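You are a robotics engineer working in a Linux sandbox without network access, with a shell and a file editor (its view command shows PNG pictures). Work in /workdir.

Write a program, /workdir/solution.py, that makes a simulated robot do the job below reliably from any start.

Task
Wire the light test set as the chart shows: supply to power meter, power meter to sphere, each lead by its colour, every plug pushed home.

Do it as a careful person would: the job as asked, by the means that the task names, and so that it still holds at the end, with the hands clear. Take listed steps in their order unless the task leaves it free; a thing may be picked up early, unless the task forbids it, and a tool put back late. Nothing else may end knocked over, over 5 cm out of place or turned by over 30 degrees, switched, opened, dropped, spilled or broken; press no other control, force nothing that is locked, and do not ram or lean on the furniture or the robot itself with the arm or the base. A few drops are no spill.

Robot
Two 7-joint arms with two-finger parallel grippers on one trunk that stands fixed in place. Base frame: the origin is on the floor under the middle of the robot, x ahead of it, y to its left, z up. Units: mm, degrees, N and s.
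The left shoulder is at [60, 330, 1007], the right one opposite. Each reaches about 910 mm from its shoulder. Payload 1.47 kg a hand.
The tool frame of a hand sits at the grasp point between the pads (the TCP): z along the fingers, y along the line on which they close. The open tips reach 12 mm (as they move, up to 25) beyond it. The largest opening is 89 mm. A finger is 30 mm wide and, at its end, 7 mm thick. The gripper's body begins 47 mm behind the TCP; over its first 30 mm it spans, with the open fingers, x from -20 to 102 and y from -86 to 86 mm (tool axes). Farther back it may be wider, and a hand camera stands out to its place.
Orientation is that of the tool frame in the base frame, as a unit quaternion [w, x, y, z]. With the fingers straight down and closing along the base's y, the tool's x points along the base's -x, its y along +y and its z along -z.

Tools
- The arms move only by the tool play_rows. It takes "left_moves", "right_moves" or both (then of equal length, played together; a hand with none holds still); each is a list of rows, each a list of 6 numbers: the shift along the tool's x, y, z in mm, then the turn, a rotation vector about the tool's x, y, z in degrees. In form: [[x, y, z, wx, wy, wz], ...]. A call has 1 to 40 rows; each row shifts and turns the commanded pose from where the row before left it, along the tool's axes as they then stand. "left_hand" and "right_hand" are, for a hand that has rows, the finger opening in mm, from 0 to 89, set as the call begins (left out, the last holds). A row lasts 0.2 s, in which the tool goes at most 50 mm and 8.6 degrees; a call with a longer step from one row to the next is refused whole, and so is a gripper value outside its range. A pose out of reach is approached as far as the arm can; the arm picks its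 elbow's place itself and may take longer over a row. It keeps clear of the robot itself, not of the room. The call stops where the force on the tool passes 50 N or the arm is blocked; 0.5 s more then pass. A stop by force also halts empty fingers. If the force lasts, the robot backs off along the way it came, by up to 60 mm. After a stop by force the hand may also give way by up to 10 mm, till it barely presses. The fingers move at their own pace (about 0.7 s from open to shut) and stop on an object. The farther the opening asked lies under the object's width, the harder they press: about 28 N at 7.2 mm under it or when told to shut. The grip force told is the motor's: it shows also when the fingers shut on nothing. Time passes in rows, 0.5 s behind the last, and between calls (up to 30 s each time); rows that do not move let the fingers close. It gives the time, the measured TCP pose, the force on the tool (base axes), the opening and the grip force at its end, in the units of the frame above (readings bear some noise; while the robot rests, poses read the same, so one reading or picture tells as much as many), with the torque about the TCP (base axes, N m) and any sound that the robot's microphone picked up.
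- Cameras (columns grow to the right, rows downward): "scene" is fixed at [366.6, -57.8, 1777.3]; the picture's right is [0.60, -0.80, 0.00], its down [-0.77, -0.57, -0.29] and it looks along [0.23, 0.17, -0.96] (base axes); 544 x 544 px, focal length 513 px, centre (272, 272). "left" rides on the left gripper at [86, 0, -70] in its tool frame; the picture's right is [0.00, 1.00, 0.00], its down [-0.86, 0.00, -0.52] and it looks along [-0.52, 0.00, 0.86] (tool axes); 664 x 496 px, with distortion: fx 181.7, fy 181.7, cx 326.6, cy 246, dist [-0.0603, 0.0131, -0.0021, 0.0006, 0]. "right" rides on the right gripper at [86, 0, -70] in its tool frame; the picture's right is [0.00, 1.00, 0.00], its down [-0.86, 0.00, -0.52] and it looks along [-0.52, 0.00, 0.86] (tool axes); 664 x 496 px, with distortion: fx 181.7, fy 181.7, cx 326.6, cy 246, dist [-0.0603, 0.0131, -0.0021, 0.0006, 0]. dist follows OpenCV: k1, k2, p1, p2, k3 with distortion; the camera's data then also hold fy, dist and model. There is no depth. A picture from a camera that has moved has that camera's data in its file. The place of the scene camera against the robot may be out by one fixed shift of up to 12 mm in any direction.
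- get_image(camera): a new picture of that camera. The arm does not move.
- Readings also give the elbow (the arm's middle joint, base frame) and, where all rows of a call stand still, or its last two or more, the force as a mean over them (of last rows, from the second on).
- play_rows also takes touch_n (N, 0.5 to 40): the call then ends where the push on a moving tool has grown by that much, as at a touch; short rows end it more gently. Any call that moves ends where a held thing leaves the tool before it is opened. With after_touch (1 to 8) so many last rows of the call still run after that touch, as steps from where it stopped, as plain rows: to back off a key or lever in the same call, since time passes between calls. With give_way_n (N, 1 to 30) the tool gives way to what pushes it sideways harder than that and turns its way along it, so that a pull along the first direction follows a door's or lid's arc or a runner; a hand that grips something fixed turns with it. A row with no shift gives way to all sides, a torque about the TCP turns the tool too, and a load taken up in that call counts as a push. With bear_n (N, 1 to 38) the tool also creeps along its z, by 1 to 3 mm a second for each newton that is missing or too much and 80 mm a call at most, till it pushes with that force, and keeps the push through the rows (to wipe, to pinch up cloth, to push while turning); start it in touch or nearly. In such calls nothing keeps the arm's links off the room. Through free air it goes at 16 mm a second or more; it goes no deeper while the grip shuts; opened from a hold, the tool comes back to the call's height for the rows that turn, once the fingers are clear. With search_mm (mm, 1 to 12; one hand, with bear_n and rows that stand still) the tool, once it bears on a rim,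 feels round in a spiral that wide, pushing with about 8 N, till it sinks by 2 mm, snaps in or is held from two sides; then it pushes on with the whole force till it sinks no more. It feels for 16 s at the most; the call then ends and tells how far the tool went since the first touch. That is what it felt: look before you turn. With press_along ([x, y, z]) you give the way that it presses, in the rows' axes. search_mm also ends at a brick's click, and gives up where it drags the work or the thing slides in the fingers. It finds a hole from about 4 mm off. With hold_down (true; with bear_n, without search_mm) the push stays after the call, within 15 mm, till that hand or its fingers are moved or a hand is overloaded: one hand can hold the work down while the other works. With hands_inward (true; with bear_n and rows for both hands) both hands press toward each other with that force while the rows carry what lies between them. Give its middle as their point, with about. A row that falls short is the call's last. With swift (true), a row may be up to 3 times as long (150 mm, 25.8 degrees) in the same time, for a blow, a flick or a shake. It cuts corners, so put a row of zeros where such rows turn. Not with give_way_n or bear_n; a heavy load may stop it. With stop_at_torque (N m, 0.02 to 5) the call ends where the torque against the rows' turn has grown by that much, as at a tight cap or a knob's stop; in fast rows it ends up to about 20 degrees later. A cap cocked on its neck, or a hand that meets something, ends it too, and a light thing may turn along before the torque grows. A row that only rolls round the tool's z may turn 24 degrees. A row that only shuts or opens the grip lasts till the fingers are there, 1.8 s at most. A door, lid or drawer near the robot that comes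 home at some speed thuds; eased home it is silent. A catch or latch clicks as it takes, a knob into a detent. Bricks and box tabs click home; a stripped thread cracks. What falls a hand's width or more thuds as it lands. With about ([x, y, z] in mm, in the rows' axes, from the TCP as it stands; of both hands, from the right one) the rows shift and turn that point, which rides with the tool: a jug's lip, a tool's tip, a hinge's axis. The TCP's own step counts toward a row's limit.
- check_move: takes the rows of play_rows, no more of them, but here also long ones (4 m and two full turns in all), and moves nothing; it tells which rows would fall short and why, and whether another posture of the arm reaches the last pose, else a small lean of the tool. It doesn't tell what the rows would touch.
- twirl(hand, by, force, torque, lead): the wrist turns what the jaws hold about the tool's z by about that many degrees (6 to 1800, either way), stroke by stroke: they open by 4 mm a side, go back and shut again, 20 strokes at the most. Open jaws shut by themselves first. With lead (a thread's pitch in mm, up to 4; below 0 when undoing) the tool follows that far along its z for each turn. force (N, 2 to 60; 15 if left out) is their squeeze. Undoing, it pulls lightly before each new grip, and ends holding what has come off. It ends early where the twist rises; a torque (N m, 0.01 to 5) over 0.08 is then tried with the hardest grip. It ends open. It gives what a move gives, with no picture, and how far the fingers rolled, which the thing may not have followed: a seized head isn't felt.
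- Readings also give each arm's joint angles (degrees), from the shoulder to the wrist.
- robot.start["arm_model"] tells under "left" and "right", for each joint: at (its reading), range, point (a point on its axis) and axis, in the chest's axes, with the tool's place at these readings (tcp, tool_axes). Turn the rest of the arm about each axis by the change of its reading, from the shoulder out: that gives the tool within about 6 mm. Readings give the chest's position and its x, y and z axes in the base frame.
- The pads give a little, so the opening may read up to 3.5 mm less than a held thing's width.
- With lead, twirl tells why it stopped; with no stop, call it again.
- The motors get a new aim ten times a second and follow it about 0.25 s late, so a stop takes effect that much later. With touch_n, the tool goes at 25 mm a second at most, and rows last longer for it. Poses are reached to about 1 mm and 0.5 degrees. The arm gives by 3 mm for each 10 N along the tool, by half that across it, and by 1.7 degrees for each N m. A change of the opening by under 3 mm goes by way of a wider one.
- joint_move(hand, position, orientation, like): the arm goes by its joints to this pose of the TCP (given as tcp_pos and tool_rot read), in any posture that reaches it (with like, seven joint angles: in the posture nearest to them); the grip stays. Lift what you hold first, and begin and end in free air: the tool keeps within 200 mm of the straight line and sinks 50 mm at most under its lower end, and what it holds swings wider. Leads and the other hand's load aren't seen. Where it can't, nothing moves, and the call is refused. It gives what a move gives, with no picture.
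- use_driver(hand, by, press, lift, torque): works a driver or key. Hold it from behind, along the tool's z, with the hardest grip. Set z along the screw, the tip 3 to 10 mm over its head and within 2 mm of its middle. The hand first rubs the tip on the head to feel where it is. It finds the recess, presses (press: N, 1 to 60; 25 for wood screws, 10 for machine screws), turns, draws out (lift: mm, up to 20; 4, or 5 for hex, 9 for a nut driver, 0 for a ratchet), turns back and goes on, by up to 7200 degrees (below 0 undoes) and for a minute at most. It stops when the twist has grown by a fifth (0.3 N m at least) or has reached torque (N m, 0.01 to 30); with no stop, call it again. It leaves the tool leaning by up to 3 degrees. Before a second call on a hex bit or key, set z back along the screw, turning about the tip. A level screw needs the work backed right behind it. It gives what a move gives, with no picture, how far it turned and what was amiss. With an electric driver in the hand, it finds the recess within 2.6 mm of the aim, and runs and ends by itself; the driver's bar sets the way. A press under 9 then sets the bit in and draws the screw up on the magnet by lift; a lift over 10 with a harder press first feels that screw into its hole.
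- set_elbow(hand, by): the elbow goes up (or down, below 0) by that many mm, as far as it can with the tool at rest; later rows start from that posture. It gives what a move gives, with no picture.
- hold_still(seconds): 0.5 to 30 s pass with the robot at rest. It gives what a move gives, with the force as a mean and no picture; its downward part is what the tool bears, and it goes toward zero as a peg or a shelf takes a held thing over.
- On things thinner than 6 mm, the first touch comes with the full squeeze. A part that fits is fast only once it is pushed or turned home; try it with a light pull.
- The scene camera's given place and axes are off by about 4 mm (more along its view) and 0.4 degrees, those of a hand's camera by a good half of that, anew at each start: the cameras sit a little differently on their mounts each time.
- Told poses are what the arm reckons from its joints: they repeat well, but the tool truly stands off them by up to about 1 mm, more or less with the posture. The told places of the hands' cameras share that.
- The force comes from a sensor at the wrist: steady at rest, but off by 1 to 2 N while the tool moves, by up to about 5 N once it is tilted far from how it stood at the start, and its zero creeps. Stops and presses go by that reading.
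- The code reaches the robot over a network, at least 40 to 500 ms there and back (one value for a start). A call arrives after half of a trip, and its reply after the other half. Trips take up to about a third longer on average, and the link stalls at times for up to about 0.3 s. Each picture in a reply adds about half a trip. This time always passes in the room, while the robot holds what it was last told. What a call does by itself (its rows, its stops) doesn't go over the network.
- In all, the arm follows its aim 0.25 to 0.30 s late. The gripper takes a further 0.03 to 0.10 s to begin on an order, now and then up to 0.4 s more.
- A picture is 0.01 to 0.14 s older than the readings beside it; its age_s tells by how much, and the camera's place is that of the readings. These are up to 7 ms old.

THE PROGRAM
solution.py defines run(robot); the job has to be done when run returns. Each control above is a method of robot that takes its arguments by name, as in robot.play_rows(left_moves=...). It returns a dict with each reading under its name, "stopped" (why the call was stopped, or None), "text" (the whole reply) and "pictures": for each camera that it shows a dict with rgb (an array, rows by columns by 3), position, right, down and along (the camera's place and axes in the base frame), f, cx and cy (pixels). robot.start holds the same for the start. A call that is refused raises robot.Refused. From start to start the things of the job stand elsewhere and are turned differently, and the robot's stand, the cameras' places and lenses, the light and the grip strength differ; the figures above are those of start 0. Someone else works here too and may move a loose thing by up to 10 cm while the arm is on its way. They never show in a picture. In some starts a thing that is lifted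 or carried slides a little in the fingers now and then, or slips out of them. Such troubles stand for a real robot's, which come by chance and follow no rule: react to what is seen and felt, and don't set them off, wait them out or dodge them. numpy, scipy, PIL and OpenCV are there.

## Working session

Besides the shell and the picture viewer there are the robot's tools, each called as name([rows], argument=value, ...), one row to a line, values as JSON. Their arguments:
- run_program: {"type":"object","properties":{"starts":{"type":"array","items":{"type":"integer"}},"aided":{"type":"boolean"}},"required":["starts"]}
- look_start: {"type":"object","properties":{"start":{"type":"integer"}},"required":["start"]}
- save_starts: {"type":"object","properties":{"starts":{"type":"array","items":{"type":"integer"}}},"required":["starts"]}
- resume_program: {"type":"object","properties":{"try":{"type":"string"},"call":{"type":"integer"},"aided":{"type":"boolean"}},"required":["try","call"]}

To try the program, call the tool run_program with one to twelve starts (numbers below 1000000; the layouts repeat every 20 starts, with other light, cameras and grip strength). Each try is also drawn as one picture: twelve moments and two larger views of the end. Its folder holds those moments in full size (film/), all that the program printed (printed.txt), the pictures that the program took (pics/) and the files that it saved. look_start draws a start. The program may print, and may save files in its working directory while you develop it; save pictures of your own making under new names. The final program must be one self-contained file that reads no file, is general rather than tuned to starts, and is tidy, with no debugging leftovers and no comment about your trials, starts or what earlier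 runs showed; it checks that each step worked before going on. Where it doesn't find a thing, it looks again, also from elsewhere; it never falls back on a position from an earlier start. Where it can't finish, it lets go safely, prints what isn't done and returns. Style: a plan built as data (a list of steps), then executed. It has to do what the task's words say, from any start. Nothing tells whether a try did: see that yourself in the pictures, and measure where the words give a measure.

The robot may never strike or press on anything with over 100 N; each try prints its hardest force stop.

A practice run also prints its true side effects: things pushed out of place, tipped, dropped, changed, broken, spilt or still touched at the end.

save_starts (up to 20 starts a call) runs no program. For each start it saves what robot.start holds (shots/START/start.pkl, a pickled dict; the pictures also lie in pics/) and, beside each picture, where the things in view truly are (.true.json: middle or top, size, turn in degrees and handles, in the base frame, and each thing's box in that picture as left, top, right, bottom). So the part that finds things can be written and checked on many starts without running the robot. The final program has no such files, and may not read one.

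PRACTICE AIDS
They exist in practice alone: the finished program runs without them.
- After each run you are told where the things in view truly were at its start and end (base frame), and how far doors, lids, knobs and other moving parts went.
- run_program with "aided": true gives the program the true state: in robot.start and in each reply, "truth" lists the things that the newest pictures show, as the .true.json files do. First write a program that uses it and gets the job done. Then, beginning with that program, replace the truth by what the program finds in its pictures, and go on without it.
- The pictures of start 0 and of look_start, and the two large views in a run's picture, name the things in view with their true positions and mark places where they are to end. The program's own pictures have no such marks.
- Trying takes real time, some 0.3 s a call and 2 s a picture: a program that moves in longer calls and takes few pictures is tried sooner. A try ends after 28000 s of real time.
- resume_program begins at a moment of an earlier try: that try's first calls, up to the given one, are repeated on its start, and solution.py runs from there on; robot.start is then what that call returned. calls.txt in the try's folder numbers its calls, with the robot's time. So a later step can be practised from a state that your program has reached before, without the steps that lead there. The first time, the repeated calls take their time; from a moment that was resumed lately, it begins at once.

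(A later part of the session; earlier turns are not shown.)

```bash
cd /workdir/dev; cat p1_head.py p4_job.py
```

```text
"""Wire the light test set as its chart shows.

The hand cameras find the row of sockets and the loose plugs. Each plug is
taken from above, lined up with its socket in the hand's picture, felt into the
hole and pushed until it snaps home. Units: mm, degrees, N; base frame.
"""
import re
from collections import Counter
from contextlib import suppress
from dataclasses import dataclass, replace
from functools import cached_property, lru_cache
from itertools import product
from statistics import median_low
from typing import Callable

import cv2
import numpy as np
from scipy import ndimage, optimize
from scipy.spatial.transform import Rotation

# ---------------------------------------------------------------- the test set

# The chart, in the task's two stages: (colour, left socket, right socket).
CHART = (
    (("red", "supply L", "meter IN L"), ("black", "supply N", "meter IN N")),
    (("yellow", "meter OUT L", "sphere L"), ("blue", "meter OUT N", "sphere N")),
)
STAGES = [[socket for _, *sockets in stage for socket in sockets] for stage in CHART]
SOCKET_COLOUR = {socket: colour for stage in CHART for colour, *sockets in stage for socket in sockets}
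# The sockets from left to right, with their distance from the first one.
SOCKET_ROW = {
    "supply L": 0, "supply N": 60, "meter IN L": 165, "meter IN N": 220,
    "meter OUT L": 300, "meter OUT N": 355, "sphere N": 460, "sphere L": 520,
}
SOCKET_HEIGHT = 40.0    # over the bench, as are the next two
CASE_HEIGHT = 105.0
SPHERE_HEIGHT = 200.0
SPHERE_DEPTH = 140.0    # behind the sockets
SPHERE_RADIUS = 96.0
RING_RADIUS = 10.0
HOLE_RADIUS = 2.5

# A plug, measured along its axis from the middle of its body towards the pin.
PLUG_RADIUS = 7.0
BODY_END = 16.0
PIN_END = 32.0
SLEEVE_END = -26.0
SLEEVE_RADIUS = 3.9
CABLE_RADIUS = 2.0
CABLE_LENGTH = 360.0

# A finger.
FINGER_END = 25.0    # beyond the TCP, with the gripper nearly shut
FINGER_HALF_WIDTH = 15.0
FINGER_THICKNESS = 7.0
# Two corners of the box that a wide open finger looks like, in the tool's axes; y counts from the opening.
OPEN_FINGER = ((-14.0, 1.0, -30.0), (14.0, 8.0, 10.8))

# The leads' colours, as log(red / green) and log(blue / green).
CHROMA = {"red": (0.9, -0.13), "black": (0.0, -0.04), "yellow": (0.1, -0.9), "blue": (-0.38, 0.45)}

UP = np.array([0.0, 0.0, 1.0])


class Setback(Exception):
    """A step did not work out; the text says what was seen or felt."""


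def unit(v):
    return v / np.linalg.norm(v, axis=-1, keepdims=True)


def heading(yaw):
    return np.array([np.cos(np.radians(yaw)), np.sin(np.radians(yaw)), 0.0])


def wrap(angle):
    return (angle + 180.0) % 360.0 - 180.0



# ---------------------------------------------------------------------- grasps

CARRY = 60.0        # a plug is carried this far over the bench, above all cables
LOOKOUT = 160.0     # the TCP's height over the bench between plugs
STANDOFF = 50.0     # from the pin's tip to the socket, while lining up
FEW = 15            # so many points of a grasp's room may seem taken by noise

# Points on the outside of the gripper, its camera and the wrist, in the tool's axes.
HAND_OUTLINE = np.array([(x, y * side, z) for side in (-1, 0, 1) for x, y, z in (
    (-15, 22, 25), (15, 22, 25), (-18, 45, -25), (18, 45, -25), (-20, 58, -50), (20, 58, -50),
    (-38, 50, -80), (38, 50, -80), (-62, 35, -85), (-62, 35, -120), (-45, 45, -160), (45, 45, -160),
    (-45, 45, -220), (45, 45, -220), (102, 22, -52), (115, 22, -80), (100, 22, -100))], float)


def box_points(thing, radius, start, end, half_width, low):
    """Points of a box round a lying thing of this radius: along its axis, to its sides, and over the bench."""
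    grid = np.meshgrid(np.arange(start, end, 1.5), np.linspace(-half_width, half_width, round(half_width / 0.75) + 1),
                       np.arange(low, SOCKET_HEIGHT + 5.0, 3.0) - radius)
    return thing.centre + np.stack(grid, axis=-1).reshape(-1, 3) @ [thing.axis, heading(thing.yaw + 90), UP]


@dataclass(frozen=True)
class Grasp:
    """A way to hold a plug, or a stretch of its cable, from above."""
    kind: str
    opening: float
    tilt: float
    along: float                    # the pads' middle on the plug's axis
    clearance: float                # the fingertips' height over the bench
    radius: float = PLUG_RADIUS     # of what is held
    turn: float = 0.0               # the hand's heading less the plug's

    def pose(self, plug):
        """Where the hand is when it holds a plug at this place."""
        tilt = np.radians(self.tilt)
        depth = FINGER_END + (self.clearance - self.radius + FINGER_HALF_WIDTH * np.sin(tilt)) / np.cos(tilt)
        pose = Pose(plug.centre + self.along * plug.axis, plug.yaw + self.turn, self.tilt)
        return pose.moved(-depth * pose.frame[:, 2])

    def room(self, plug):
        """Points of the room that the fingers need."""
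        return box_points(plug, self.radius, self.along - FINGER_HALF_WIDTH - 1.0, self.along + FINGER_HALF_WIDTH + 1.0,
                          self.opening / 2 + FINGER_THICKNESS, 10.0 if self.kind == "light" else 2.0)


# Holds firm enough to push a plug home, best first.
FIRM_GRASPS = [Grasp("firm", opening, tilt, along, 1.2)
               for along, tilt, opening in product((-5.0, -12.0), (10.0, 15.0), (26.0, 21.0, 18.0))]
# Holds that pass over cables on the bench, good for laying a plug down elsewhere.
LIGHT_GRASPS = [Grasp("light", opening, tilt, along, 4.8)
                for along, tilt, opening in product((-5.0, -14.0, 6.0), (4.0, 14.0), (26.0, 20.0))]
# A hold on the cable, for towing a plug out from under others.
CABLE_GRASP = Grasp("cable", 17.0, 2.0, 0.0, 0.5, CABLE_RADIUS)


@dataclass
class Move:
    """A grasp on a plug or a stretch of cable, where to bring it, and how much speaks against that."""
    grasp: Grasp
    thing: Plug
    goal: Plug
    cost: float
    back: float = 0.0    # how far it is drawn back on the bench before it is lifted

    @property
    def grip(self):
        return self.grasp.pose(self.thing)

    @property
    def route(self):
        """The hand's way from the grip to the goal."""
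        start, end = self.grip.moved(-self.back * self.thing.axis), self.grasp.pose(self.goal)
        top = start.position[2] + (3.0 if self.grasp.kind == "cable" else CARRY)
        return [self.grip.moved(2.0 * UP), start.moved(2.0 * UP), start.at_height(top), end.at_height(top), end]


# --------------------------------------------------------------------- the job

PUSH = 18.0         # N, as are the next two
HARD_PUSH = 26.0
SNAG = 7.0          # a pull that tells of a cable drawn taut
WIGGLE = 1.2        # frees a pin that binds in its socket
EASY = 20.0         # a move that costs less is made without looking for others
BLOCKED = 1e5       # the cost of a move that cannot be made
MOST_SLIDE = 3.0    # a plug that sits farther off in the fingers is taken anew; 1 mm more for each setback


class Job:
    """What is known of the test set, and the steps that wire it."""

    def __init__(self, robot):
        self.robot = robot
        self.arms = [Arm(robot, "left"), Arm(robot, "right")]
        self.arm = self.arms[0]    # the one at work; the other rests
        self.panel = None
        self.bench = None          # its height
        self.touches = []          # the heights at which the fingers have felt it
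        self.wired = set()         # sockets whose plugs are home
        self.doubtful = set()      # sockets in which a plug may stand without being home
        self.last_seen = {}        # colour: where its loose plugs were
        self.setbacks = Counter()  # by socket
        self.tried = []            # the moves so far
        self.socket = None         # the one being worked for
        self.grasp = None          # how something is being held

    # Getting about

    def use(self, arm):
        if arm is not self.arm:
            self.arm.rest()
            self.arm = arm

    def arms_for(self, y):
        """Both arms, the better one for work at this place across the bench first."""
        return sorted(self.arms, key=lambda arm: -y * arm.outward - 140.0 * (arm is self.arm))

    def is_clear(self, route):
        """Whether the hand keeps off the instruments all along the route."""
        poses = route[:1] + [pose for a, b in zip(route, route[1:]) for pose in a.steps_to(b, 20.0, 10.0)]
        points = np.concatenate([pose.position + HAND_OUTLINE @ pose.frame.T for pose in poses])
        sphere = (self.panel.socket("sphere N") + self.panel.socket("sphere L")) / 2
        sphere = sphere + SPHERE_DEPTH * self.panel.inward + (SPHERE_HEIGHT - SOCKET_HEIGHT) * UP
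        off_cases = np.maximum(self.panel.gap(points), points[:, 2] - self.bench - CASE_HEIGHT)
        return min(off_cases.min(), np.linalg.norm(points - sphere, axis=1).min() - SPHERE_RADIUS) > 4.0

    def lookout(self, pose):
        """A high pose near this one, from which the hand can go anywhere."""
        back = max(0.0, 60.0 + 60.0 * min(abs(pose.yaw) / 90.0, 1.0) - self.panel.gap(pose.position))
        return pose.at_height(self.bench + LOOKOUT).moved(-back * self.panel.inward)

    def in_socket(self, socket, gap=BODY_END - PIN_END):
        """The socket's plug in line with it, with this gap before the pin; pushed home if none is given."""
        centre = self.panel.socket(socket) - (gap + PIN_END) * self.panel.inward
        return Plug(SOCKET_COLOUR[socket], centre, self.panel.yaw)

    def look_down(self, y, gap, height=LOOKOUT, tilt=5.0):
        """A view of the bench with the TCP at this place across it and this far from the panel."""
        self.use(self.arms_for(y)[0])
        place = self.panel.first + (self.panel.first[1] - y) * self.panel.right - gap * self.panel.inward
        self.arm.travel(Pose(place, self.panel.yaw, tilt).at_height(self.bench + height), opening=26.0)
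        view = self.arm.look()
        view.keep_to_bench(self.panel, self.bench)
        return view

    def look_at(self, place):
        """A close view from as straight above the place as the instruments allow."""
        return self.look_down(place[1], max(self.panel.gap(place) - 75.0, 42.0), height=115.0, tilt=2.0)

    # Finding things

    def get_ready(self):
        """Put both arms at rest and sight each camera in on its own fingertips."""
        for arm in sorted(self.arms, key=lambda arm: -arm.position[1] * arm.outward):
            arm.rest()
            arm.set_fingers(89.0)
            for shift in ([-50, 40 * arm.outward, -60], [80, -120 * arm.outward, 0], [-30, 80 * arm.outward, 60]):
                error = find_mount_error(arm.look(), arm.position, arm.frame, arm.width)
                if error is not None:
                    arm.mount_error += arm.frame.T @ error
                    break
                arm.go(arm.pose.moved(np.array(shift, float)))

    def find_sockets(self):
        for x, y, z in ((470, 150, 950), (430, 100, 920), (450, 240, 980)):
            views = []
            for arm in self.arms[::-1]:
                arm.go(Pose(np.array([x, y * arm.outward, z], float), 0.0, 30.0), opening=89.0)
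                views.append(arm.look())
                arm.rest()
            self.panel = find_panel(views)
            if self.panel is not None:
                self.bench = self.panel.first[2] - SOCKET_HEIGHT
                return
        raise Setback("the row of sockets is not to be seen")

    def loose_plugs(self, view, colour):
        return find_plugs(view, colour, self.bench, [self.in_socket(socket, -12.0) for socket in SOCKET_ROW])

    def locate(self, empty):
        """The loose plugs for these sockets, and the views taken; looks along the bench if need be."""
        wanted = Counter(SOCKET_COLOUR[socket] for socket in empty)
        y = np.mean([self.last_seen.get(SOCKET_COLOUR[socket], self.panel.socket(socket))[1] for socket in empty])
        found, views = {colour: [] for colour in wanted}, []
        for aside, gap in product((0, -110, 110, -300, 300), (60, 170)):
            count = sum(len(plugs) for plugs in found.values())
            if count == len(empty) or (count and len(views) >= 2):
                break
            views.append(self.look_down(np.clip(y + aside, -480, 480), gap))
            for colour in wanted:
                found[colour] = distinct(found[colour] + self.loose_plugs(views[-1], colour))[:wanted[colour]]
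        for colour, plugs in found.items():
            if plugs:
                self.last_seen[colour] = np.mean([plug.centre for plug in plugs], axis=0)
        return [plug for plugs in found.values() for plug in plugs], views

    def look_again(self, plug):
        """The plug as a close view shows it, and that view."""
        view = self.look_at(plug.centre)
        seen = [other for other in self.loose_plugs(view, plug.colour) + [fit_plug(view, plug)]
                if np.linalg.norm(other.centre - plug.centre) < 20]
        best = min(seen, key=lambda other: other.misfit, default=None)
        if best is None or best.misfit > 0.45:
            raise Setback(f"the {plug.colour} plug is no longer where it was seen")
        return (best if best.misfit < plug.misfit + 0.08 else plug), view

    def unseen(self, sockets, gap):
        """Those of the sockets that show no plug of their colour, looked at from up to three places."""
        y = np.mean([self.panel.socket(socket)[1] for socket in sockets])
        for aside in (0.0, 70.0, -70.0):
            if sockets:
                view = self.look_down(y + aside, 60.0)
                sockets = [socket for socket in sockets if not shows_plug(view, self.in_socket(socket, gap))]
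        return sockets

    # Choosing what to do

    def crowding(self, views, room, thing):
        """How much of other leads there is in this room round the thing. Cables arch up only near the sockets."""
        gap, offset = self.panel.gap(room), (room - self.panel.first) @ self.panel.right
        if any(((gap < 55.0) & (np.abs(offset - SOCKET_ROW[socket]) < PLUG_RADIUS)).any() for socket in self.wired):
            return BLOCKED
        arch = np.maximum(SOCKET_HEIGHT + 5.0 - (gap - 90.0) / 3.0, 17.0)
        return 2.0 * max(in_the_way(views, room[room[:, 2] < self.bench + arch][None], thing) - FEW, 0)

    def pair_up(self, plugs, empty):
        """Each plug with its socket, so that no lead crosses itself."""
        for colour in CHROMA:
            sockets = [socket for socket in empty if SOCKET_COLOUR[socket] == colour]
            ends = sorted((plug for plug in plugs if plug.colour == colour), key=lambda plug: -plug.centre[1])
            if len(ends) == 1:
                sockets.sort(key=lambda socket: np.linalg.norm(self.panel.socket(socket) - ends[0].centre))
            yield from zip(ends, sockets)

    def covers(self, socket, plugs):
        """How many of the plugs will lie under the cable that arches out of this socket."""
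        lead = [self.in_socket(other, 140.0).centre for other in SOCKET_ROW
< truncated lines 318-395 >
... start = grasp.along + FINGER_HALF_WIDTH
        front = box_points(plug, PLUG_RADIUS, start, PIN_END + 2.0, PLUG_RADIUS, 11.0)
        return PIN_END + 15.0 - start if self.crowding(views, front, plug) else 0.0

    def firm_moves(self, plug, views):
        """Moves that bring the plug right before its socket."""
        goal = self.in_socket(self.socket, STANDOFF)
        return [Move(grasp, plug, goal, rank + 3.0 * self.crowding(views, grasp.room(plug), plug),
                     self.draw_back(grasp, plug, views)) for rank, grasp in enumerate(FIRM_GRASPS)]

    def free_places(self, plug, views):
        """Bare spots on the mat for the plug, the handiest for its socket first."""
        wish = self.in_socket(self.socket, 100.0).centre
        wish[2] = plug.centre[2]
        points = sheet((wish + plug.centre) / 2, self.panel.right, self.panel.inward, 300, 200, 2.0)
        bare = np.max([view.sample(view.mat, points) + plug.masked(view, points) for view in views], axis=0) > 0.5
        taken = np.max([view.sample(view.others(plug.colour), points) for view in views], axis=0) > 0.4
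        room = ndimage.uniform_filter((bare & ~taken).astype(float), (37, 27))
        gap, moved = self.panel.gap(points), np.linalg.norm(points - plug.centre, axis=2)
        cost = 3000 * (1 - room) + np.linalg.norm(points - wish, axis=2) + 0.5 * moved
        cost[(gap < 80) | (gap > 200) | (moved < 25)] = np.inf
        for _ in range(3):
            place, _ = best_place(points, -cost)
            cost[np.linalg.norm(points - place, axis=2) < 60] = np.inf
            yield place + 12.0 * UP

    def light_moves(self, plug, views):
        """Moves that lay the plug, held either way round, on a bare spot with its pin towards the panel."""
        moves, places = [], list(self.free_places(plug, views))
        for grasp in LIGHT_GRASPS:
            cost, back = 80.0 + 2.0 * self.crowding(views, grasp.room(plug), plug), self.draw_back(grasp, plug, views)
            moves += [Move(replace(grasp, turn=turn), plug, Plug(plug.colour, place, part * plug.yaw), cost, back)
                      for part, turn, place in product((0.0, 0.5), (0, 180, -180), places)]
        return moves

    def cable_moves(self, plug, views, traps):
        """Moves that tow the plug, by a bare stretch of its cable, past the traps to where it lies free."""
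        view, path = views[-1], trace_cable(views[-1], plug, CABLE_LENGTH / 2)
        last = max((k for k, trap in product(range(len(path)), traps)
                    if np.linalg.norm((path[k].centre - trap)[:2]) < PIN_END), default=1)
        level = lambda thing, radius: replace(thing, centre=np.array([*thing.centre[:2], self.bench + radius]))
        spots = [level(spot, PLUG_RADIUS) for spot in path[last + 1:] or path[-1:]
                 if 70.0 < self.panel.gap(spot.centre) < 250.0]
        if not spots:
            return []
        spot = min(spots, key=lambda spot: self.crowding(views, FIRM_GRASPS[1].room(spot), spot))
        pull = np.linalg.norm(spot.centre - plug.centre) + 10.0
        anchors = [self.in_socket(socket, -SLEEVE_END - BODY_END).centre for socket in self.wired
                   if SOCKET_COLOUR[socket] == plug.colour]
        moves = []
        for k in range(2, len(path) - 1, 2):
            grip = level(replace(path[k], yaw=wrap(np.mean([near.yaw for near in path[k - 1:k + 2]]))), CABLE_RADIUS)
            goal = replace(grip, centre=grip.centre - pull * grip.axis + 3.0 * UP)
            slack = CABLE_LENGTH - 50.0 - 6.0 * k
            taut = sum(max(np.linalg.norm(goal.centre - anchor) - slack, 0.0) for anchor in anchors)
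            cost = (120.0 + 2.0 * k + self.crowding(views, CABLE_GRASP.room(grip), grip) + 5.0 * taut
                    + 6.0 * crossing(view, view.others(plug.colour), grip.centre, goal.centre))
            moves += [Move(replace(CABLE_GRASP, turn=turn), grip, goal, cost)
                      for turn in (0, 180, -180) if abs(grip.yaw + turn) < 120]
        return moves

    def choose_move(self, plug, views):
        """What to do with this plug; where it is hemmed in, look from the side and along its cable first."""
        traps = self.traps(views, plug, self.socket)
        move = self.first_possible(move for move in self.firm_moves(plug, views)
                                   if self.cost(move) < EASY and not traps)
        if move is None:
            aside = plug.centre - 80.0 * self.arm.outward * self.panel.right
            views = [*views, self.look_at(aside), self.look_at(plug.centre - 75.0 * plug.axis)]
            lifts = [replace(lift, cost=lift.cost + 400.0 * bool(traps))
                     for lift in self.firm_moves(plug, views) + self.light_moves(plug, views)]
            move = self.first_possible(lifts + self.cable_moves(plug, views, traps))
        if move is None:
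            raise Setback(f"there is no way to get at the {plug.colour} plug")
        self.tried.append(move)
        return move

    # Handling a lead

    def take(self, move):
        """Feel down to the bench astride the plug or cable, and grip it."""
        arm, grasp, pose = self.arm, move.grasp, move.grip
        arm.go(*self.approach(pose), opening=grasp.opening)
        arm.go(pose.moved(20.0 * UP), pace=20.0, within=1.2, touch_n=SNAG)
        if grasp.kind == "light":
            if arm.feel(pose.position - arm.position) and arm.position[2] > pose.position[2] + 3.0:
                raise Setback("a finger came down on something")
        else:
            touched = arm.feel(pose.position - arm.position - 16.0 * UP)
            rise = arm.position[2] + grasp.clearance - pose.position[2]
            if not touched or rise > (2.5 if self.touches else 10.0):
                raise Setback("the fingers did not come down on the bench")
            self.touches.append(self.bench + rise)
            self.bench = median_low(self.touches)
            self.panel.first[2] = self.bench + SOCKET_HEIGHT
            arm.shift(pose.position + rise * UP - arm.position)
        self.grasp = grasp
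        arm.set_fingers(0.0)
        width = arm.width
        if not -2.5 < width - 2 * grasp.radius < (1.5 if grasp.kind == "firm" else 4.5):
            self.let_go()
            raise Setback(f"the fingers shut to {width:.1f} mm, which is not the width they went for")

    def check_hold(self):
        if self.arm.width < self.grasp.radius / 2:
            raise Setback("the lead has slipped out of the fingers")

    def carry(self, move):
        self.arm.go(*move.route, pace=20.0, touch_n=SNAG)
        self.check_hold()

    def let_go(self):
        self.arm.set_fingers(self.grasp.opening)
        self.grasp = None

    def put_down(self):
        """Lay what is held on the bench, away from the panel."""
        arm = self.arm
        if arm.width > CABLE_RADIUS:
            arm.feel(min(self.panel.gap(arm.position) - 85.0, 0.0) * self.panel.inward, SNAG)
            lying = self.grasp.pose(Plug("", (self.bench + self.grasp.radius + 1.0) * UP, 0.0))
            arm.feel((lying.position[2] - arm.position[2]) * UP, SNAG)
        self.let_go()

    def withdraw(self):
        """Lay down what is still held, and draw the hand back from the panel and up."""
        if self.grasp is not None:
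            self.put_down()
        arm = self.arm
        if self.panel is None or arm.position[2] > self.bench + LOOKOUT - 50.0:
            return
        for opening in (35.0, 50.0, 65.0, 80.0):
            back = arm.pose.moved(-np.clip(45.0 - self.panel.gap(arm.position), 0.0, 6.0) * self.panel.inward)
            route = [back, back.at_height(self.bench + 110.0), self.lookout(back)]
            if not arm.play(arm.rows_through(route, 30.0, 7.0), touch_n=SNAG):
                return
            # A cable that has caught on a finger drops off when the hand gives way to it.
            way = 30.0 * unit(arm.reading("contact_force") * [1, 1, 0] + self.panel.inward) - 20.0 * UP
            arm.feel(way - max(60.0 - self.panel.gap(arm.position + way), 0.0) * self.panel.inward, 2 * SNAG)
            arm.set_fingers(opening)
        raise Setback("the hand is caught in a cable")

    def line_up(self):
        """Check the plug in the fingers; tells the hand's pose that puts its pin on the hole."""
        arm, view = self.arm, self.arm.look()
        due = self.in_socket(self.socket, STANDOFF)
        held = replace(due, centre=due.centre + arm.position - self.grasp.pose(due).position)
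        slide, setbacks = find_slide(view, held), self.setbacks[self.socket]
        sits_right = setbacks > 2 if slide is None else abs(slide) <= MOST_SLIDE + setbacks
        if not sits_right:
            raise Setback("the plug does not sit right in the fingers")
        if colour_of(view, held, 8.0, 13.0) != held.colour:
            raise Setback(f"the plug in the fingers is not {held.colour}")
        hole = find_hole(view, self.panel, self.socket)
        if hole is None:
            arm.go(self.grasp.pose(self.in_socket(self.socket, STANDOFF / 2)), pace=15.0)
            hole = find_hole(arm.look(), self.panel, self.socket)
        aside = 0.0 if hole is None else (hole - self.panel.socket(self.socket)) @ self.panel.right
        return self.grasp.pose(self.in_socket(self.socket, 0.0)).moved(aside * self.panel.right)

    def insert(self):
        """Feel the pin into the hole, push until it snaps, try it with a light pull, and let go."""
        arm, inward = self.arm, self.panel.inward
        arm.go(self.line_up().moved(-9.0 * inward), pace=15.0, within=0.7)
        arm.feel(30.0 * inward)
        self.check_hold()
        self.doubtful.add(self.socket)
        snapped = arm.press(inward, PUSH, search_mm=5.0)
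        home = self.grasp.pose(self.in_socket(self.socket)).position
        for wiggle in (0.0, WIGGLE):
            if not snapped and (home - arm.position) @ inward < 11.0 and arm.width > PLUG_RADIUS:
                snapped = arm.press(inward, HARD_PUSH, wiggle)
        arm.ease(inward)
        if not snapped:
            arm.shift(-25.0 * inward, pace=2.5)
            arm.sounds.discard("pop")
            raise Setback(f"the plug did not snap into {self.socket}")
        slack = arm.load(inward)
        arm.shift(-2.5 * inward, pace=1.0)
        holds = arm.load(inward) - slack > 1.2
        arm.shift(5.0 * inward, pace=1.5)
        self.let_go()
        if arm.has_heard("pop") or not holds:
            raise Setback(f"the plug does not hold in {self.socket}")
        self.doubtful.remove(self.socket)
        self.wired.add(self.socket)

    def reseat(self):
        """Grip a plug that stands in its socket, and press it home."""
        grasp, plug = FIRM_GRASPS[0], self.in_socket(self.socket, -8.0)
        self.use(self.arms_for(2 * plug.centre[1])[0])
        arm, pose = self.arm, grasp.pose(plug)
        arm.go(*self.approach(pose), pose.moved(25.0 * UP), opening=grasp.opening)
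        arm.feel(pose.position - arm.position)
        arm.set_fingers(0.0)
        gripped = arm.width > PLUG_RADIUS
        if gripped:
            arm.press(self.panel.inward, HARD_PUSH, WIGGLE)
            arm.ease(self.panel.inward)
        arm.set_fingers(grasp.opening)
        if not gripped:
            raise Setback(f"the fingers found no plug in {self.socket}")
        self.wired.add(self.socket)

    def advance(self, empty):
        """Bring one loose plug home, or else to where it can be taken better."""
        for socket in sorted(self.doubtful.intersection(empty)):
            self.doubtful.remove(socket)
            if not self.unseen([socket], -10.0):
                self.socket = socket
                return self.reseat()
        plugs, views = self.locate(empty)
        if not plugs:
            raise Setback("no loose plug is to be seen")
        plug, self.socket = self.choose_plug(plugs, empty, views)
        plug, view = self.look_again(plug)
        move = self.choose_move(plug, [*views, view])
        self.take(move)
        self.carry(move)
        if move.grasp.kind == "firm":
            self.insert()

    def still_empty(self, stages):
        """The sockets without a plug in the first stage that has any. A pop puts all plugs in doubt."""
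        if any([arm.has_heard("pop") for arm in self.arms]):
            self.doubtful |= self.wired
            self.wired.clear()
        empty = ([socket for socket in stage if socket not in self.wired] for stage in stages)
        return next(filter(None, empty), [])

    def connect(self, stages):
        """Take on the next plug of these stages; tells whether there was one."""
        self.withdraw()
        empty = self.still_empty(stages)
        if empty:
            self.advance(empty)
        return bool(empty)

    def inspect(self, stages):
        """Look at the sockets of these stages; any that does not show its plug counts as empty again."""
        for sockets in stages[::-1]:
            lost = self.unseen(sockets, BODY_END - PIN_END)
            self.wired.difference_update(lost)
            self.doubtful.update(lost)

    def clear_away(self):
        self.withdraw()
        self.arm.rest()

    def recover(self):
        """Let go and clear the hands after a setback; tells whether that worked."""
        for _ in range(3):
            with suppress(Setback, self.robot.Refused):
                self.clear_away()
                return True
        return False


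# -------------------------------------------------------------------- the plan

@dataclass
class Step:
    """A step of the plan. Its action is repeated after a setback, and while it tells of more to do."""
    name: str
    action: Callable
    arguments: tuple = ()
    rounds: int = 3

    def carry_out(self, job):
        """Tells whether the step is done."""
        for _ in range(self.rounds):
            try:
                if not self.action(job, *self.arguments):
                    return True
            except (Setback, job.robot.Refused) as setback:
                print(f"Setback: {setback}.")
                job.setbacks[job.socket] += 1
                if not job.recover():
                    break
        return False


PLAN = [
    Step("get the hands ready", Job.get_ready),
    Step("find the sockets", Job.find_sockets),
    Step("wire the supply to the power meter", Job.connect, (STAGES[:1],), rounds=30),
    Step("look those leads over", Job.inspect, (STAGES[:1],)),
    Step("wire the power meter to the sphere", Job.connect, (STAGES,), rounds=30),
    Step("look all leads over", Job.inspect, (STAGES,)),
    Step("see to any plug that has come loose", Job.connect, (STAGES,), rounds=15),
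    Step("clear the hands", Job.clear_away),
]


def run(robot):
    job = Job(robot)
    for number, step in enumerate(PLAN):
        if not step.carry_out(job):
            job.recover()
            print(f"Not done: {'; '.join(left.name for left in PLAN[number:])}.")
            return
    print("All four leads are wired as the chart shows.")
```

```bash
cd /workdir/dev; sed -n 228,325p p4_job.py
```

```text
        for colour in CHROMA:
            sockets = [socket for socket in empty if SOCKET_COLOUR[socket] == colour]
            ends = sorted((plug for plug in plugs if plug.colour == colour), key=lambda plug: -plug.centre[1])
            if len(ends) == 1:
                sockets.sort(key=lambda socket: np.linalg.norm(self.panel.socket(socket) - ends[0].centre))
            yield from zip(ends, sockets)

    def covers(self, socket, plugs):
        """How many of the plugs will lie under the cable that arches out of this socket."""
        lead = [self.in_socket(other, 140.0).centre for other in SOCKET_ROW
                if SOCKET_COLOUR[other] == SOCKET_COLOUR[socket]]
        bend = self.in_socket(socket, 90.0).centre
        cable = np.concatenate([np.linspace(self.in_socket(socket, 0.0).centre, bend),
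                                np.linspace(bend, np.mean(lead, axis=0))])
        return sum(np.linalg.norm((cable - plug.centre)[:, :2], axis=1).min() < 30.0 for plug in plugs)

    def traps(self, views, plug, socket):
        """Where the plug's cable runs under a finished lead of the other stage that it would hook on its way."""
        stage = next(stage for stage in STAGES if socket in stage)
        colours = {SOCKET_COLOUR[other] for other in self.wired.difference(stage)}
        return [place for view, colour in product(views, colours)
                if crossing(view, view.shares[colour], plug.centre, self.in_socket(socket, STANDOFF).centre)
                for place in underpasses(view, plug, colour)]

    def lower_lead(self, plugs):
        """The colour of the lead that passes under the other nearest to the panel; None if the two do not cross."""
        view = self.look_down(np.mean([plug.centre[1] for plug in plugs]), 160.0)
        crossings = [(self.panel.gap(place), plug.colour) for plug, other in product(plugs, plugs)
                     if plug.colour != other.colour for place in underpasses(view, plug, other.colour)]
        return min(crossings, default=(0.0, None))[1]

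    def choose_plug(self, plugs, empty, views):
        """The next plug and its socket.

        One lead is done at a time: the upper one first, or the two would wind round each other. Its harder
        plug goes first, while the lead is slack, but a trapped one last: by then it can be towed out sideways.
        """
        pairs = list(self.pair_up(plugs, empty))
        lower = self.lower_lead(plugs) if empty in STAGES else None
        hemmed_in = {socket: self.crowding(views, FIRM_GRASPS[2].room(plug), plug) > 0 for plug, socket in pairs}
        trapped = {socket for plug, socket in pairs if self.traps(views, plug, socket)}

        def drawback(pair):
            plug, socket = pair
            lead = [other for other in SOCKET_ROW if SOCKET_COLOUR[other] == plug.colour]
            twins = [other for other in plugs if other.colour == plug.colour and other is not plug]
            strangers = [other for other in plugs if other.colour != plug.colour]
            for_lead = (5 * (plug.colour == lower) - 6 * len(self.wired.intersection(lead))
                        - 3 * bool(trapped.intersection(lead))
                        + sum(self.covers(other, strangers) + hemmed_in.get(other, 0) for other in lead))
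            for_plug = (100.0 * self.covers(socket, twins) - 200.0 * hemmed_in[socket] + 400.0 * (socket in trapped)
                        + sum(0.3 * np.linalg.norm(self.panel.socket(socket) - twin.centre) for twin in twins))
            return 400.0 * for_lead + for_plug + 300.0 * max(self.setbacks[socket] - 2, 0)

        return min(pairs, key=drawback)

    def approach(self, grip):
        above = grip.moved(CARRY * UP)
        return [self.lookout(above), above]

    def cost(self, move):
        """A move's cost, raised where much the same has been tried before."""
        return move.cost + sum(300.0 * np.exp(-np.linalg.norm(move.grip.position - other.grip.position) / 15.0)
                               for other in self.tried
                               if (other.grasp.kind, other.thing.colour) == (move.grasp.kind, move.thing.colour))

    def first_possible(self, moves):
        """The cheapest of the moves that an arm can carry out, with that arm put to work; None if none."""
        out_of_reach = set()
        for move in sorted(moves, key=self.cost):
            route = [*self.approach(move.grip), move.grip, *move.route]
            like = (move.grasp.tilt, move.grasp.turn, move.goal.yaw, *move.goal.centre)
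            if move.cost >= BLOCKED or like in out_of_reach or not self.is_clear(route):
                continue
            if move.grasp.kind == "firm":
                route.append(route[-1].moved((STANDOFF + 26.0) * self.panel.inward))
            # A wrist turns farther outward than inward, so the heading counts as well as the place.
            for arm in self.arms_for(move.goal.centre[1] + np.clip(2 * move.grip.yaw, -200, 200)):
                if all(-70 < pose.yaw * arm.outward < 240 for pose in route):
                    self.use(arm)
                    if arm.reaches(route):
                        return move
            out_of_reach.add(like)
        return None

    def draw_back(self, grasp, plug, views):
        """How far the plug has to be drawn back to get its front out from under other cables."""
        start = grasp.along + FINGER_HALF_WIDTH
        front = box_points(plug, PLUG_RADIUS, start, PIN_END + 2.0, PLUG_RADIUS, 11.0)
        return PIN_END + 15.0 - start if self.crowding(views, front, plug) else 0.0

    def firm_moves(self, plug, views):
        """Moves that bring the plug right before its socket."""
        goal = self.in_socket(self.socket, STANDOFF)
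        return [Move(grasp, plug, goal, rank + 3.0 * self.crowding(views, grasp.room(plug), plug),
                     self.draw_back(grasp, plug, views)) for rank, grasp in enumerate(FIRM_GRASPS)]

    def free_places(self, plug, views):
```

```bash
cd /workdir/dev; cat p3_arms.py; cat p9_debug.py
```

```text
# ------------------------------------------------------------------------ arms

STILL = [0.0] * 6
REST_PLACE = (400.0, 400.0, 1000.0)    # of the left hand; the right one mirrors it
REST_JOINTS = [-123.0, 48.0, 128.0, 133.0, -36.0, 82.0, -158.0]    # elbow out, so the wrist can turn
ELBOW_SWING = 50.0
GIVE = 0.35    # mm by which a held plug yields for each N


@dataclass
class Pose:
    """A place of the TCP. The fingers point down and lean towards the heading; the camera is behind."""
    position: np.ndarray
    yaw: float = 0.0
    tilt: float = 0.0

    @property
    def frame(self):
        return Rotation.from_euler("yz", [-self.tilt, self.yaw], degrees=True).as_matrix() * [-1, 1, -1]

    def moved(self, shift):
        return replace(self, position=self.position + shift)

    def at_height(self, z):
        return self.moved((z - self.position[2]) * UP)

    def steps_to(self, goal, shift, turn):
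        """Poses on the straight way to the goal, no more than shift and turn apart."""
        way, yaw, tilt = goal.position - self.position, goal.yaw - self.yaw, goal.tilt - self.tilt
        count = int(max(np.linalg.norm(way) / shift, np.hypot(yaw, tilt) / turn)) + 1
        return [Pose(self.position + part * way, self.yaw + part * yaw, self.tilt + part * tilt)
                for part in np.arange(1, count + 1) / count]


class Arm:
    """One arm with its hand and camera."""

    def __init__(self, robot, side):
        self.robot, self.side = robot, side
        self.outward = 1.0 if side == "left" else -1.0
        self.reply = robot.start
        self.mount_error = np.zeros(3)    # of the camera, in the tool's axes
        self.sounds = set()               # heard, and not yet attended to

    def reading(self, name):
        return np.asarray(self.reply[f"{self.side}_{name}"], float)

    @property
    def position(self):
        return self.reading("tcp_pos")

    @property
    def frame(self):
        return Rotation.from_quat(np.roll(self.reading("tool_rot"), -1)).as_matrix()

    @property
    def pose(self):
        """The measured pose, its heading counted the way the wrist has turned."""
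        frame = self.frame
        yaw = np.degrees(np.arctan2(-frame[0, 1], frame[1, 1]))
        middle = 100.0 * self.outward
        return Pose(self.position, middle + wrap(yaw - middle), np.degrees(np.arctan2(-frame[2, 0], -frame[2, 2])))

    @property
    def width(self):
        return float(self.reading("gripper_width"))

    def rows_through(self, route, shift, turn):
        rows, last, frame = [], self.pose, self.frame
        askew = Rotation.from_matrix(frame.T @ last.frame).as_rotvec(degrees=True)
        if np.linalg.norm(askew) > 1.0:
            count = int(np.linalg.norm(askew) / turn) + 1
            rows, frame = [[0, 0, 0, *askew / count]] * count, last.frame
        for goal in route:
            for pose in last.steps_to(goal, shift, turn):
                rows.append([*frame.T @ (pose.position - last.position),
                             *Rotation.from_matrix(frame.T @ pose.frame).as_rotvec(degrees=True)])
                last, frame = pose, pose.frame
        return rows

    def as_moves(self, rows):
        return {f"{self.side}_moves": [[float(value) for value in row] for row in rows]}

    def play(self, rows, opening=None, **options):
        """Play any number of rows; tells why the arm stopped, if it did."""
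        if opening is not None:
            options[f"{self.side}_hand"] = float(opening)
        for start in range(0, len(rows), 40):
            self.reply = self.robot.play_rows(**self.as_moves(rows[start:start + 40]), **options)
            for line in self.reply["text"].splitlines():
                if line.startswith("heard"):
                    self.sounds.update(re.findall(r"\w+", line))
            if self.reply["stopped"]:
                break
        return self.reply["stopped"]

    def has_heard(self, sound):
        """Whether this sound has come since it was last asked for."""
        heard = sound in self.sounds
        self.sounds.discard(sound)
        return heard

    def reaches(self, route):
        rows = self.rows_through(route, 300.0, 60.0)
        return "every row is in reach" in self.robot.check_move(**self.as_moves(rows))["text"]

    def go(self, *route, opening=None, pace=40.0, within=2.5, **options):
        """Move through free air, and close up on the last pose until it is met."""
        for _ in range(2):
            stopped = self.play(self.rows_through(route, pace, 7.0) + [STILL], opening, **options)
            if stopped:
                raise Setback(f"the {self.side} arm was stopped: {stopped}")
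            route = route[-1:]
            miss = np.linalg.norm(route[0].position - self.position)
            if miss < within:
                return
        if miss > 3.0:
            raise Setback(f"the {self.side} arm stays {miss:.0f} mm short of its aim")

    def shift(self, way, pace=5.0, **options):
        """Shift the aim without turning; fit for use in contact."""
        count = int(np.linalg.norm(way) / pace) + 1
        return self.play([[*self.frame.T @ way / count, 0, 0, 0]] * count, **options)

    def feel(self, way, force=3.0):
        """Creep along the way; tells whether something was met."""
        return bool(self.shift(way, pace=1.5, touch_n=force))

    def press(self, direction, force, wiggle=0.0, **options):
        """Bear on in a level direction, wiggling round it by so much; tells whether something snapped."""
        rows = [STILL] * 5
        if wiggle:
            ring = [np.cos(turn) * np.cross(direction, UP) + np.sin(turn) * UP for turn in np.arange(13) * np.pi / 4]
            rows += [[*self.frame.T @ way, 0, 0, 0] for way in wiggle * np.diff([0 * UP, *ring, 0 * UP], axis=0)]
        self.sounds.discard("snap")
        self.play(rows, bear_n=force, press_along=(self.frame.T @ direction).tolist(), **options)
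        return self.has_heard("snap")

    def load(self, direction):
        """The force on the hand in this direction."""
        return float(self.reading("contact_force") @ direction)

    def ease(self, direction):
        """Give way along a direction until the hand neither pushes nor pulls."""
        for _ in range(4):
            if abs(self.load(direction)) > 3.0:
                self.shift(GIVE * self.load(direction) * direction, pace=1.5)

    def set_fingers(self, opening):
        self.play([STILL] * 3, opening)

    def look(self):
        picture = self.robot.get_image(camera=self.side)["pictures"][self.side]
        return View(picture, self.frame @ self.mount_error)

    def travel(self, pose, opening):
        """Go to a high pose, and swing the elbow outward again where it has crept up or inward."""
        if not self.reaches([pose]):
            self.rest()
        self.go(pose, opening=opening)
        shoulder = np.asarray(self.robot.start["arm_model"][self.side]["point"][0]) + self.reply["chest position"]
        reach = unit(self.position - 230.0 * self.frame[:, 2] - shoulder)
        up = UP - reach[2] * reach
        elbow = self.reading("elbow") - shoulder
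        high, wide = elbow @ unit(up), elbow @ np.cross(unit(up), reach) * self.outward
        swing = np.degrees(np.arctan2(wide, high))
        if swing < 3.0:
            self.rest()
            self.go(pose)
        elif swing < ELBOW_SWING - 12.0:
            drop = (np.hypot(high, wide) * np.cos(np.radians(ELBOW_SWING)) - high) * np.linalg.norm(up)
            self.reply = self.robot.set_elbow(hand=self.side, by=float(drop))

    def rest(self):
        """Go to the resting place at the side, and take the resting posture there."""
        place = Pose(np.array(REST_PLACE) * [1, self.outward, 1])
        for lift in (0.0, 50.0, 100.0):
            self.play(self.rows_through([place.moved(lift * UP)], 40.0, 7.0))
            if np.abs(self.reading("joint angles") - REST_JOINTS).max() < 25:
                break
            with suppress(self.robot.Refused):
                self.reply = self.robot.joint_move(
                    hand=self.side, position=place.position.tolist(), like=REST_JOINTS,
                    orientation=np.roll(Rotation.from_matrix(place.frame).as_quat(), 1).tolist())
                break
        self.go(place)



# ======================= development hook (not part of the final program)
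import pickle as _pickle, time as _time, traceback as _tb, builtins as _bi
np.set_printoptions(precision=1, suppress=True, linewidth=220)
_run = run
_LOG = None
_TRUTH = [None]
_DATA = []
_T = [0.0]
def _log(*a):
    _bi.print(f"[{_T[0]:6.1f}]", *a, file=_LOG, flush=True)
def print(*a):
    _log("PRINT", *a)
    if not str(a[0]).startswith("Setback"): _bi.print(*[str(x)[:110] for x in a])
class _Spy:
    def __init__(s, r): s._r = r; s.start = r.start; s.Refused = r.Refused; s.n = 0
    def __getattr__(s, name):
        f = getattr(s._r, name)
        def call(**k):
            r = f(**k); s.n += 1
            if r.get("truth"): _TRUTH[0] = r["truth"]
            if "time_s" in r: _T[0] = r["time_s"]
            if name == "check_move":
                if "every row" not in r["text"]: _log("    check", r["text"][:160].replace("\n", " | "))
            elif name == "get_image":
                _log("    picture", k, s.n)
            else:
                h = k.get("hand") or ("left" if "left_moves" in k else "right")
                o = {a: b for a, b in k.items() if "moves" not in a and a not in ("press_along", "like", "orientation", "position", "hand")}
                extra = [l for l in r["text"].splitlines() if l.startswith("heard") or "went" in l]
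                R = Rotation.from_quat(np.roll(r[h + "_tool_rot"], -1)).as_matrix()
                _log(f"    #{s.n}", name, h[0], len(k.get(h + "_moves", [])), o, "p", np.array(r[h + "_tcp_pos"]),
                     "ytr", np.degrees([np.arctan2(-R[0, 1], R[1, 1]), np.arctan2(-R[2, 0], -R[2, 2]), R[2, 1]]),
                     "F", np.array(r[h + "_contact_force"]), "w", r[h + "_gripper_width"], "J", np.array(r[h + "_joint angles"]).round().astype(int)[[0, 1, 6]], (r["stopped"] or "")[:70], *extra)
            return r
        return call
def _true(colour, near):
    T = [t for t in (_TRUTH[0] or []) if t["name"] == colour + " plug"]
    if not T: return None
    t = min(T, key=lambda t: np.linalg.norm(np.array(t["centre"]) - near))
    return np.array(t["centre"]) - 3 * heading(t["yaw"] + 90), wrap(t["yaw"] + 90)
def _short(x):
    if isinstance(x, Plug):
        t = _true(x.colour, x.centre)
        e = "" if t is None or x.misfit == 0 else f" err({(x.centre - t[0]) @ x.axis:.1f},{(x.centre - t[0]) @ heading(x.yaw + 90):.1f},{x.centre[2] - t[0][2]:.1f},{wrap(x.yaw - t[1]):.1f})"
        return f"<{x.colour} {x.centre} {x.yaw:.0f} m{x.misfit:.2f}{e}>"
    if isinstance(x, (list, tuple)): return "[" + ", ".join(_short(v) for v in x) + "]"
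    if isinstance(x, (View, Job, Arm)): return ""
    if isinstance(x, Move): return f"{_short(x.grasp)} cost {x.cost:.0f} back {x.back:.0f} {_short(x.thing)} to {x.goal.centre} {x.goal.yaw:.0f}"
    if isinstance(x, Grasp): return f"G({x.kind} o{x.opening:.0f} t{x.tilt:.0f} a{x.along:.0f} c{x.clearance} r{x.turn:.0f})"
    return str(x)
def _trace(owner, name):
    f = getattr(owner, name) if owner else globals()[name]
    def g(*a, **k):
        if owner is Job: _log(">", name, a[0].socket)
        r = f(*a, **k)
        if r is not None: _log("<", name, _short(r))
        return r
    setattr(owner, name, g) if owner else globals().__setitem__(name, g)
for _n in ("locate", "lower_lead", "look_again", "choose_move", "take", "put_down", "insert", "reseat"):
    if hasattr(Job, _n): _trace(Job, _n)
for _n in ("find_mount_error", "find_hole", "find_panel", "find_slide"):
    if _n in globals(): _trace(None, _n)
_tr = Job.traps
def _traps(self, views, plug, socket):
    r = _tr(self, views, plug, socket)
    if r: _log("   TRAPS", socket, len(r), np.mean(r, axis=0))
    return r
Job.traps = _traps
_itw = in_the_way
def in_the_way(views, points, thing):
    n = _itw(views, points, thing)
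    return n
_sp = shows_plug
def shows_plug(view, plug):
    r = _sp(view, plug); _log("      shows", plug.colour, plug.centre, r, colour_of(view, plug, -10.0, 0.0)); return r
_look = Arm.look
def _look2(self):
    import sys
    v = _look(self); fr = sys._getframe(1); tag = fr.f_code.co_name
    job = fr.f_locals.get("self")
    d = dict(tag=tag, side=self.side, png=cv2.imencode(".png", v.rgb.astype(np.uint8))[1], position=v.origin, right=v.axes[0], down=v.axes[1], along=v.axes[2],
             f=v.lens[0], fy=v.lens[1], cx=v.lens[2], cy=v.lens[3], dist=v.dist, tcp=self.position, frame=self.frame, truth=_TRUTH[0], time=_T[0], n=self.robot.n,
             colour=fr.f_locals.get("colour"), socket=getattr(job, "socket", None))
    if tag == "line_up": d["colour"] = SOCKET_COLOUR[job.socket]
    if isinstance(job, Job) and job.panel is not None:
        d.update(first=job.panel.first.copy(), yaw=job.panel.yaw, bench=job.bench, wired=set(job.wired), grasp=job.grasp and vars(job.grasp).copy())
        if job.grasp is not None and d["colour"]:
            t = _true(d["colour"], self.position)
            if t is not None:
                nominal = job.grasp.pose(Plug("", np.zeros(3), self.pose.yaw))
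                _log("    INHAND true-nominal", t[0] - (self.position - nominal.position), "yaw", round(t[1], 1))
    _DATA.append(d)
    return v
Arm.look = _look2
def run(robot):
    global _LOG
    _LOG = open("log.txt", "w"); t0 = _time.time()
    try:
        _run(_Spy(robot))
    except Exception:
        _log(_tb.format_exc()); _bi.print("CRASH", _tb.format_exc()[-400:])
    _log("real seconds", round(_time.time() - t0))
    _pickle.dump(_DATA, open("data.pkl", "wb"))
```

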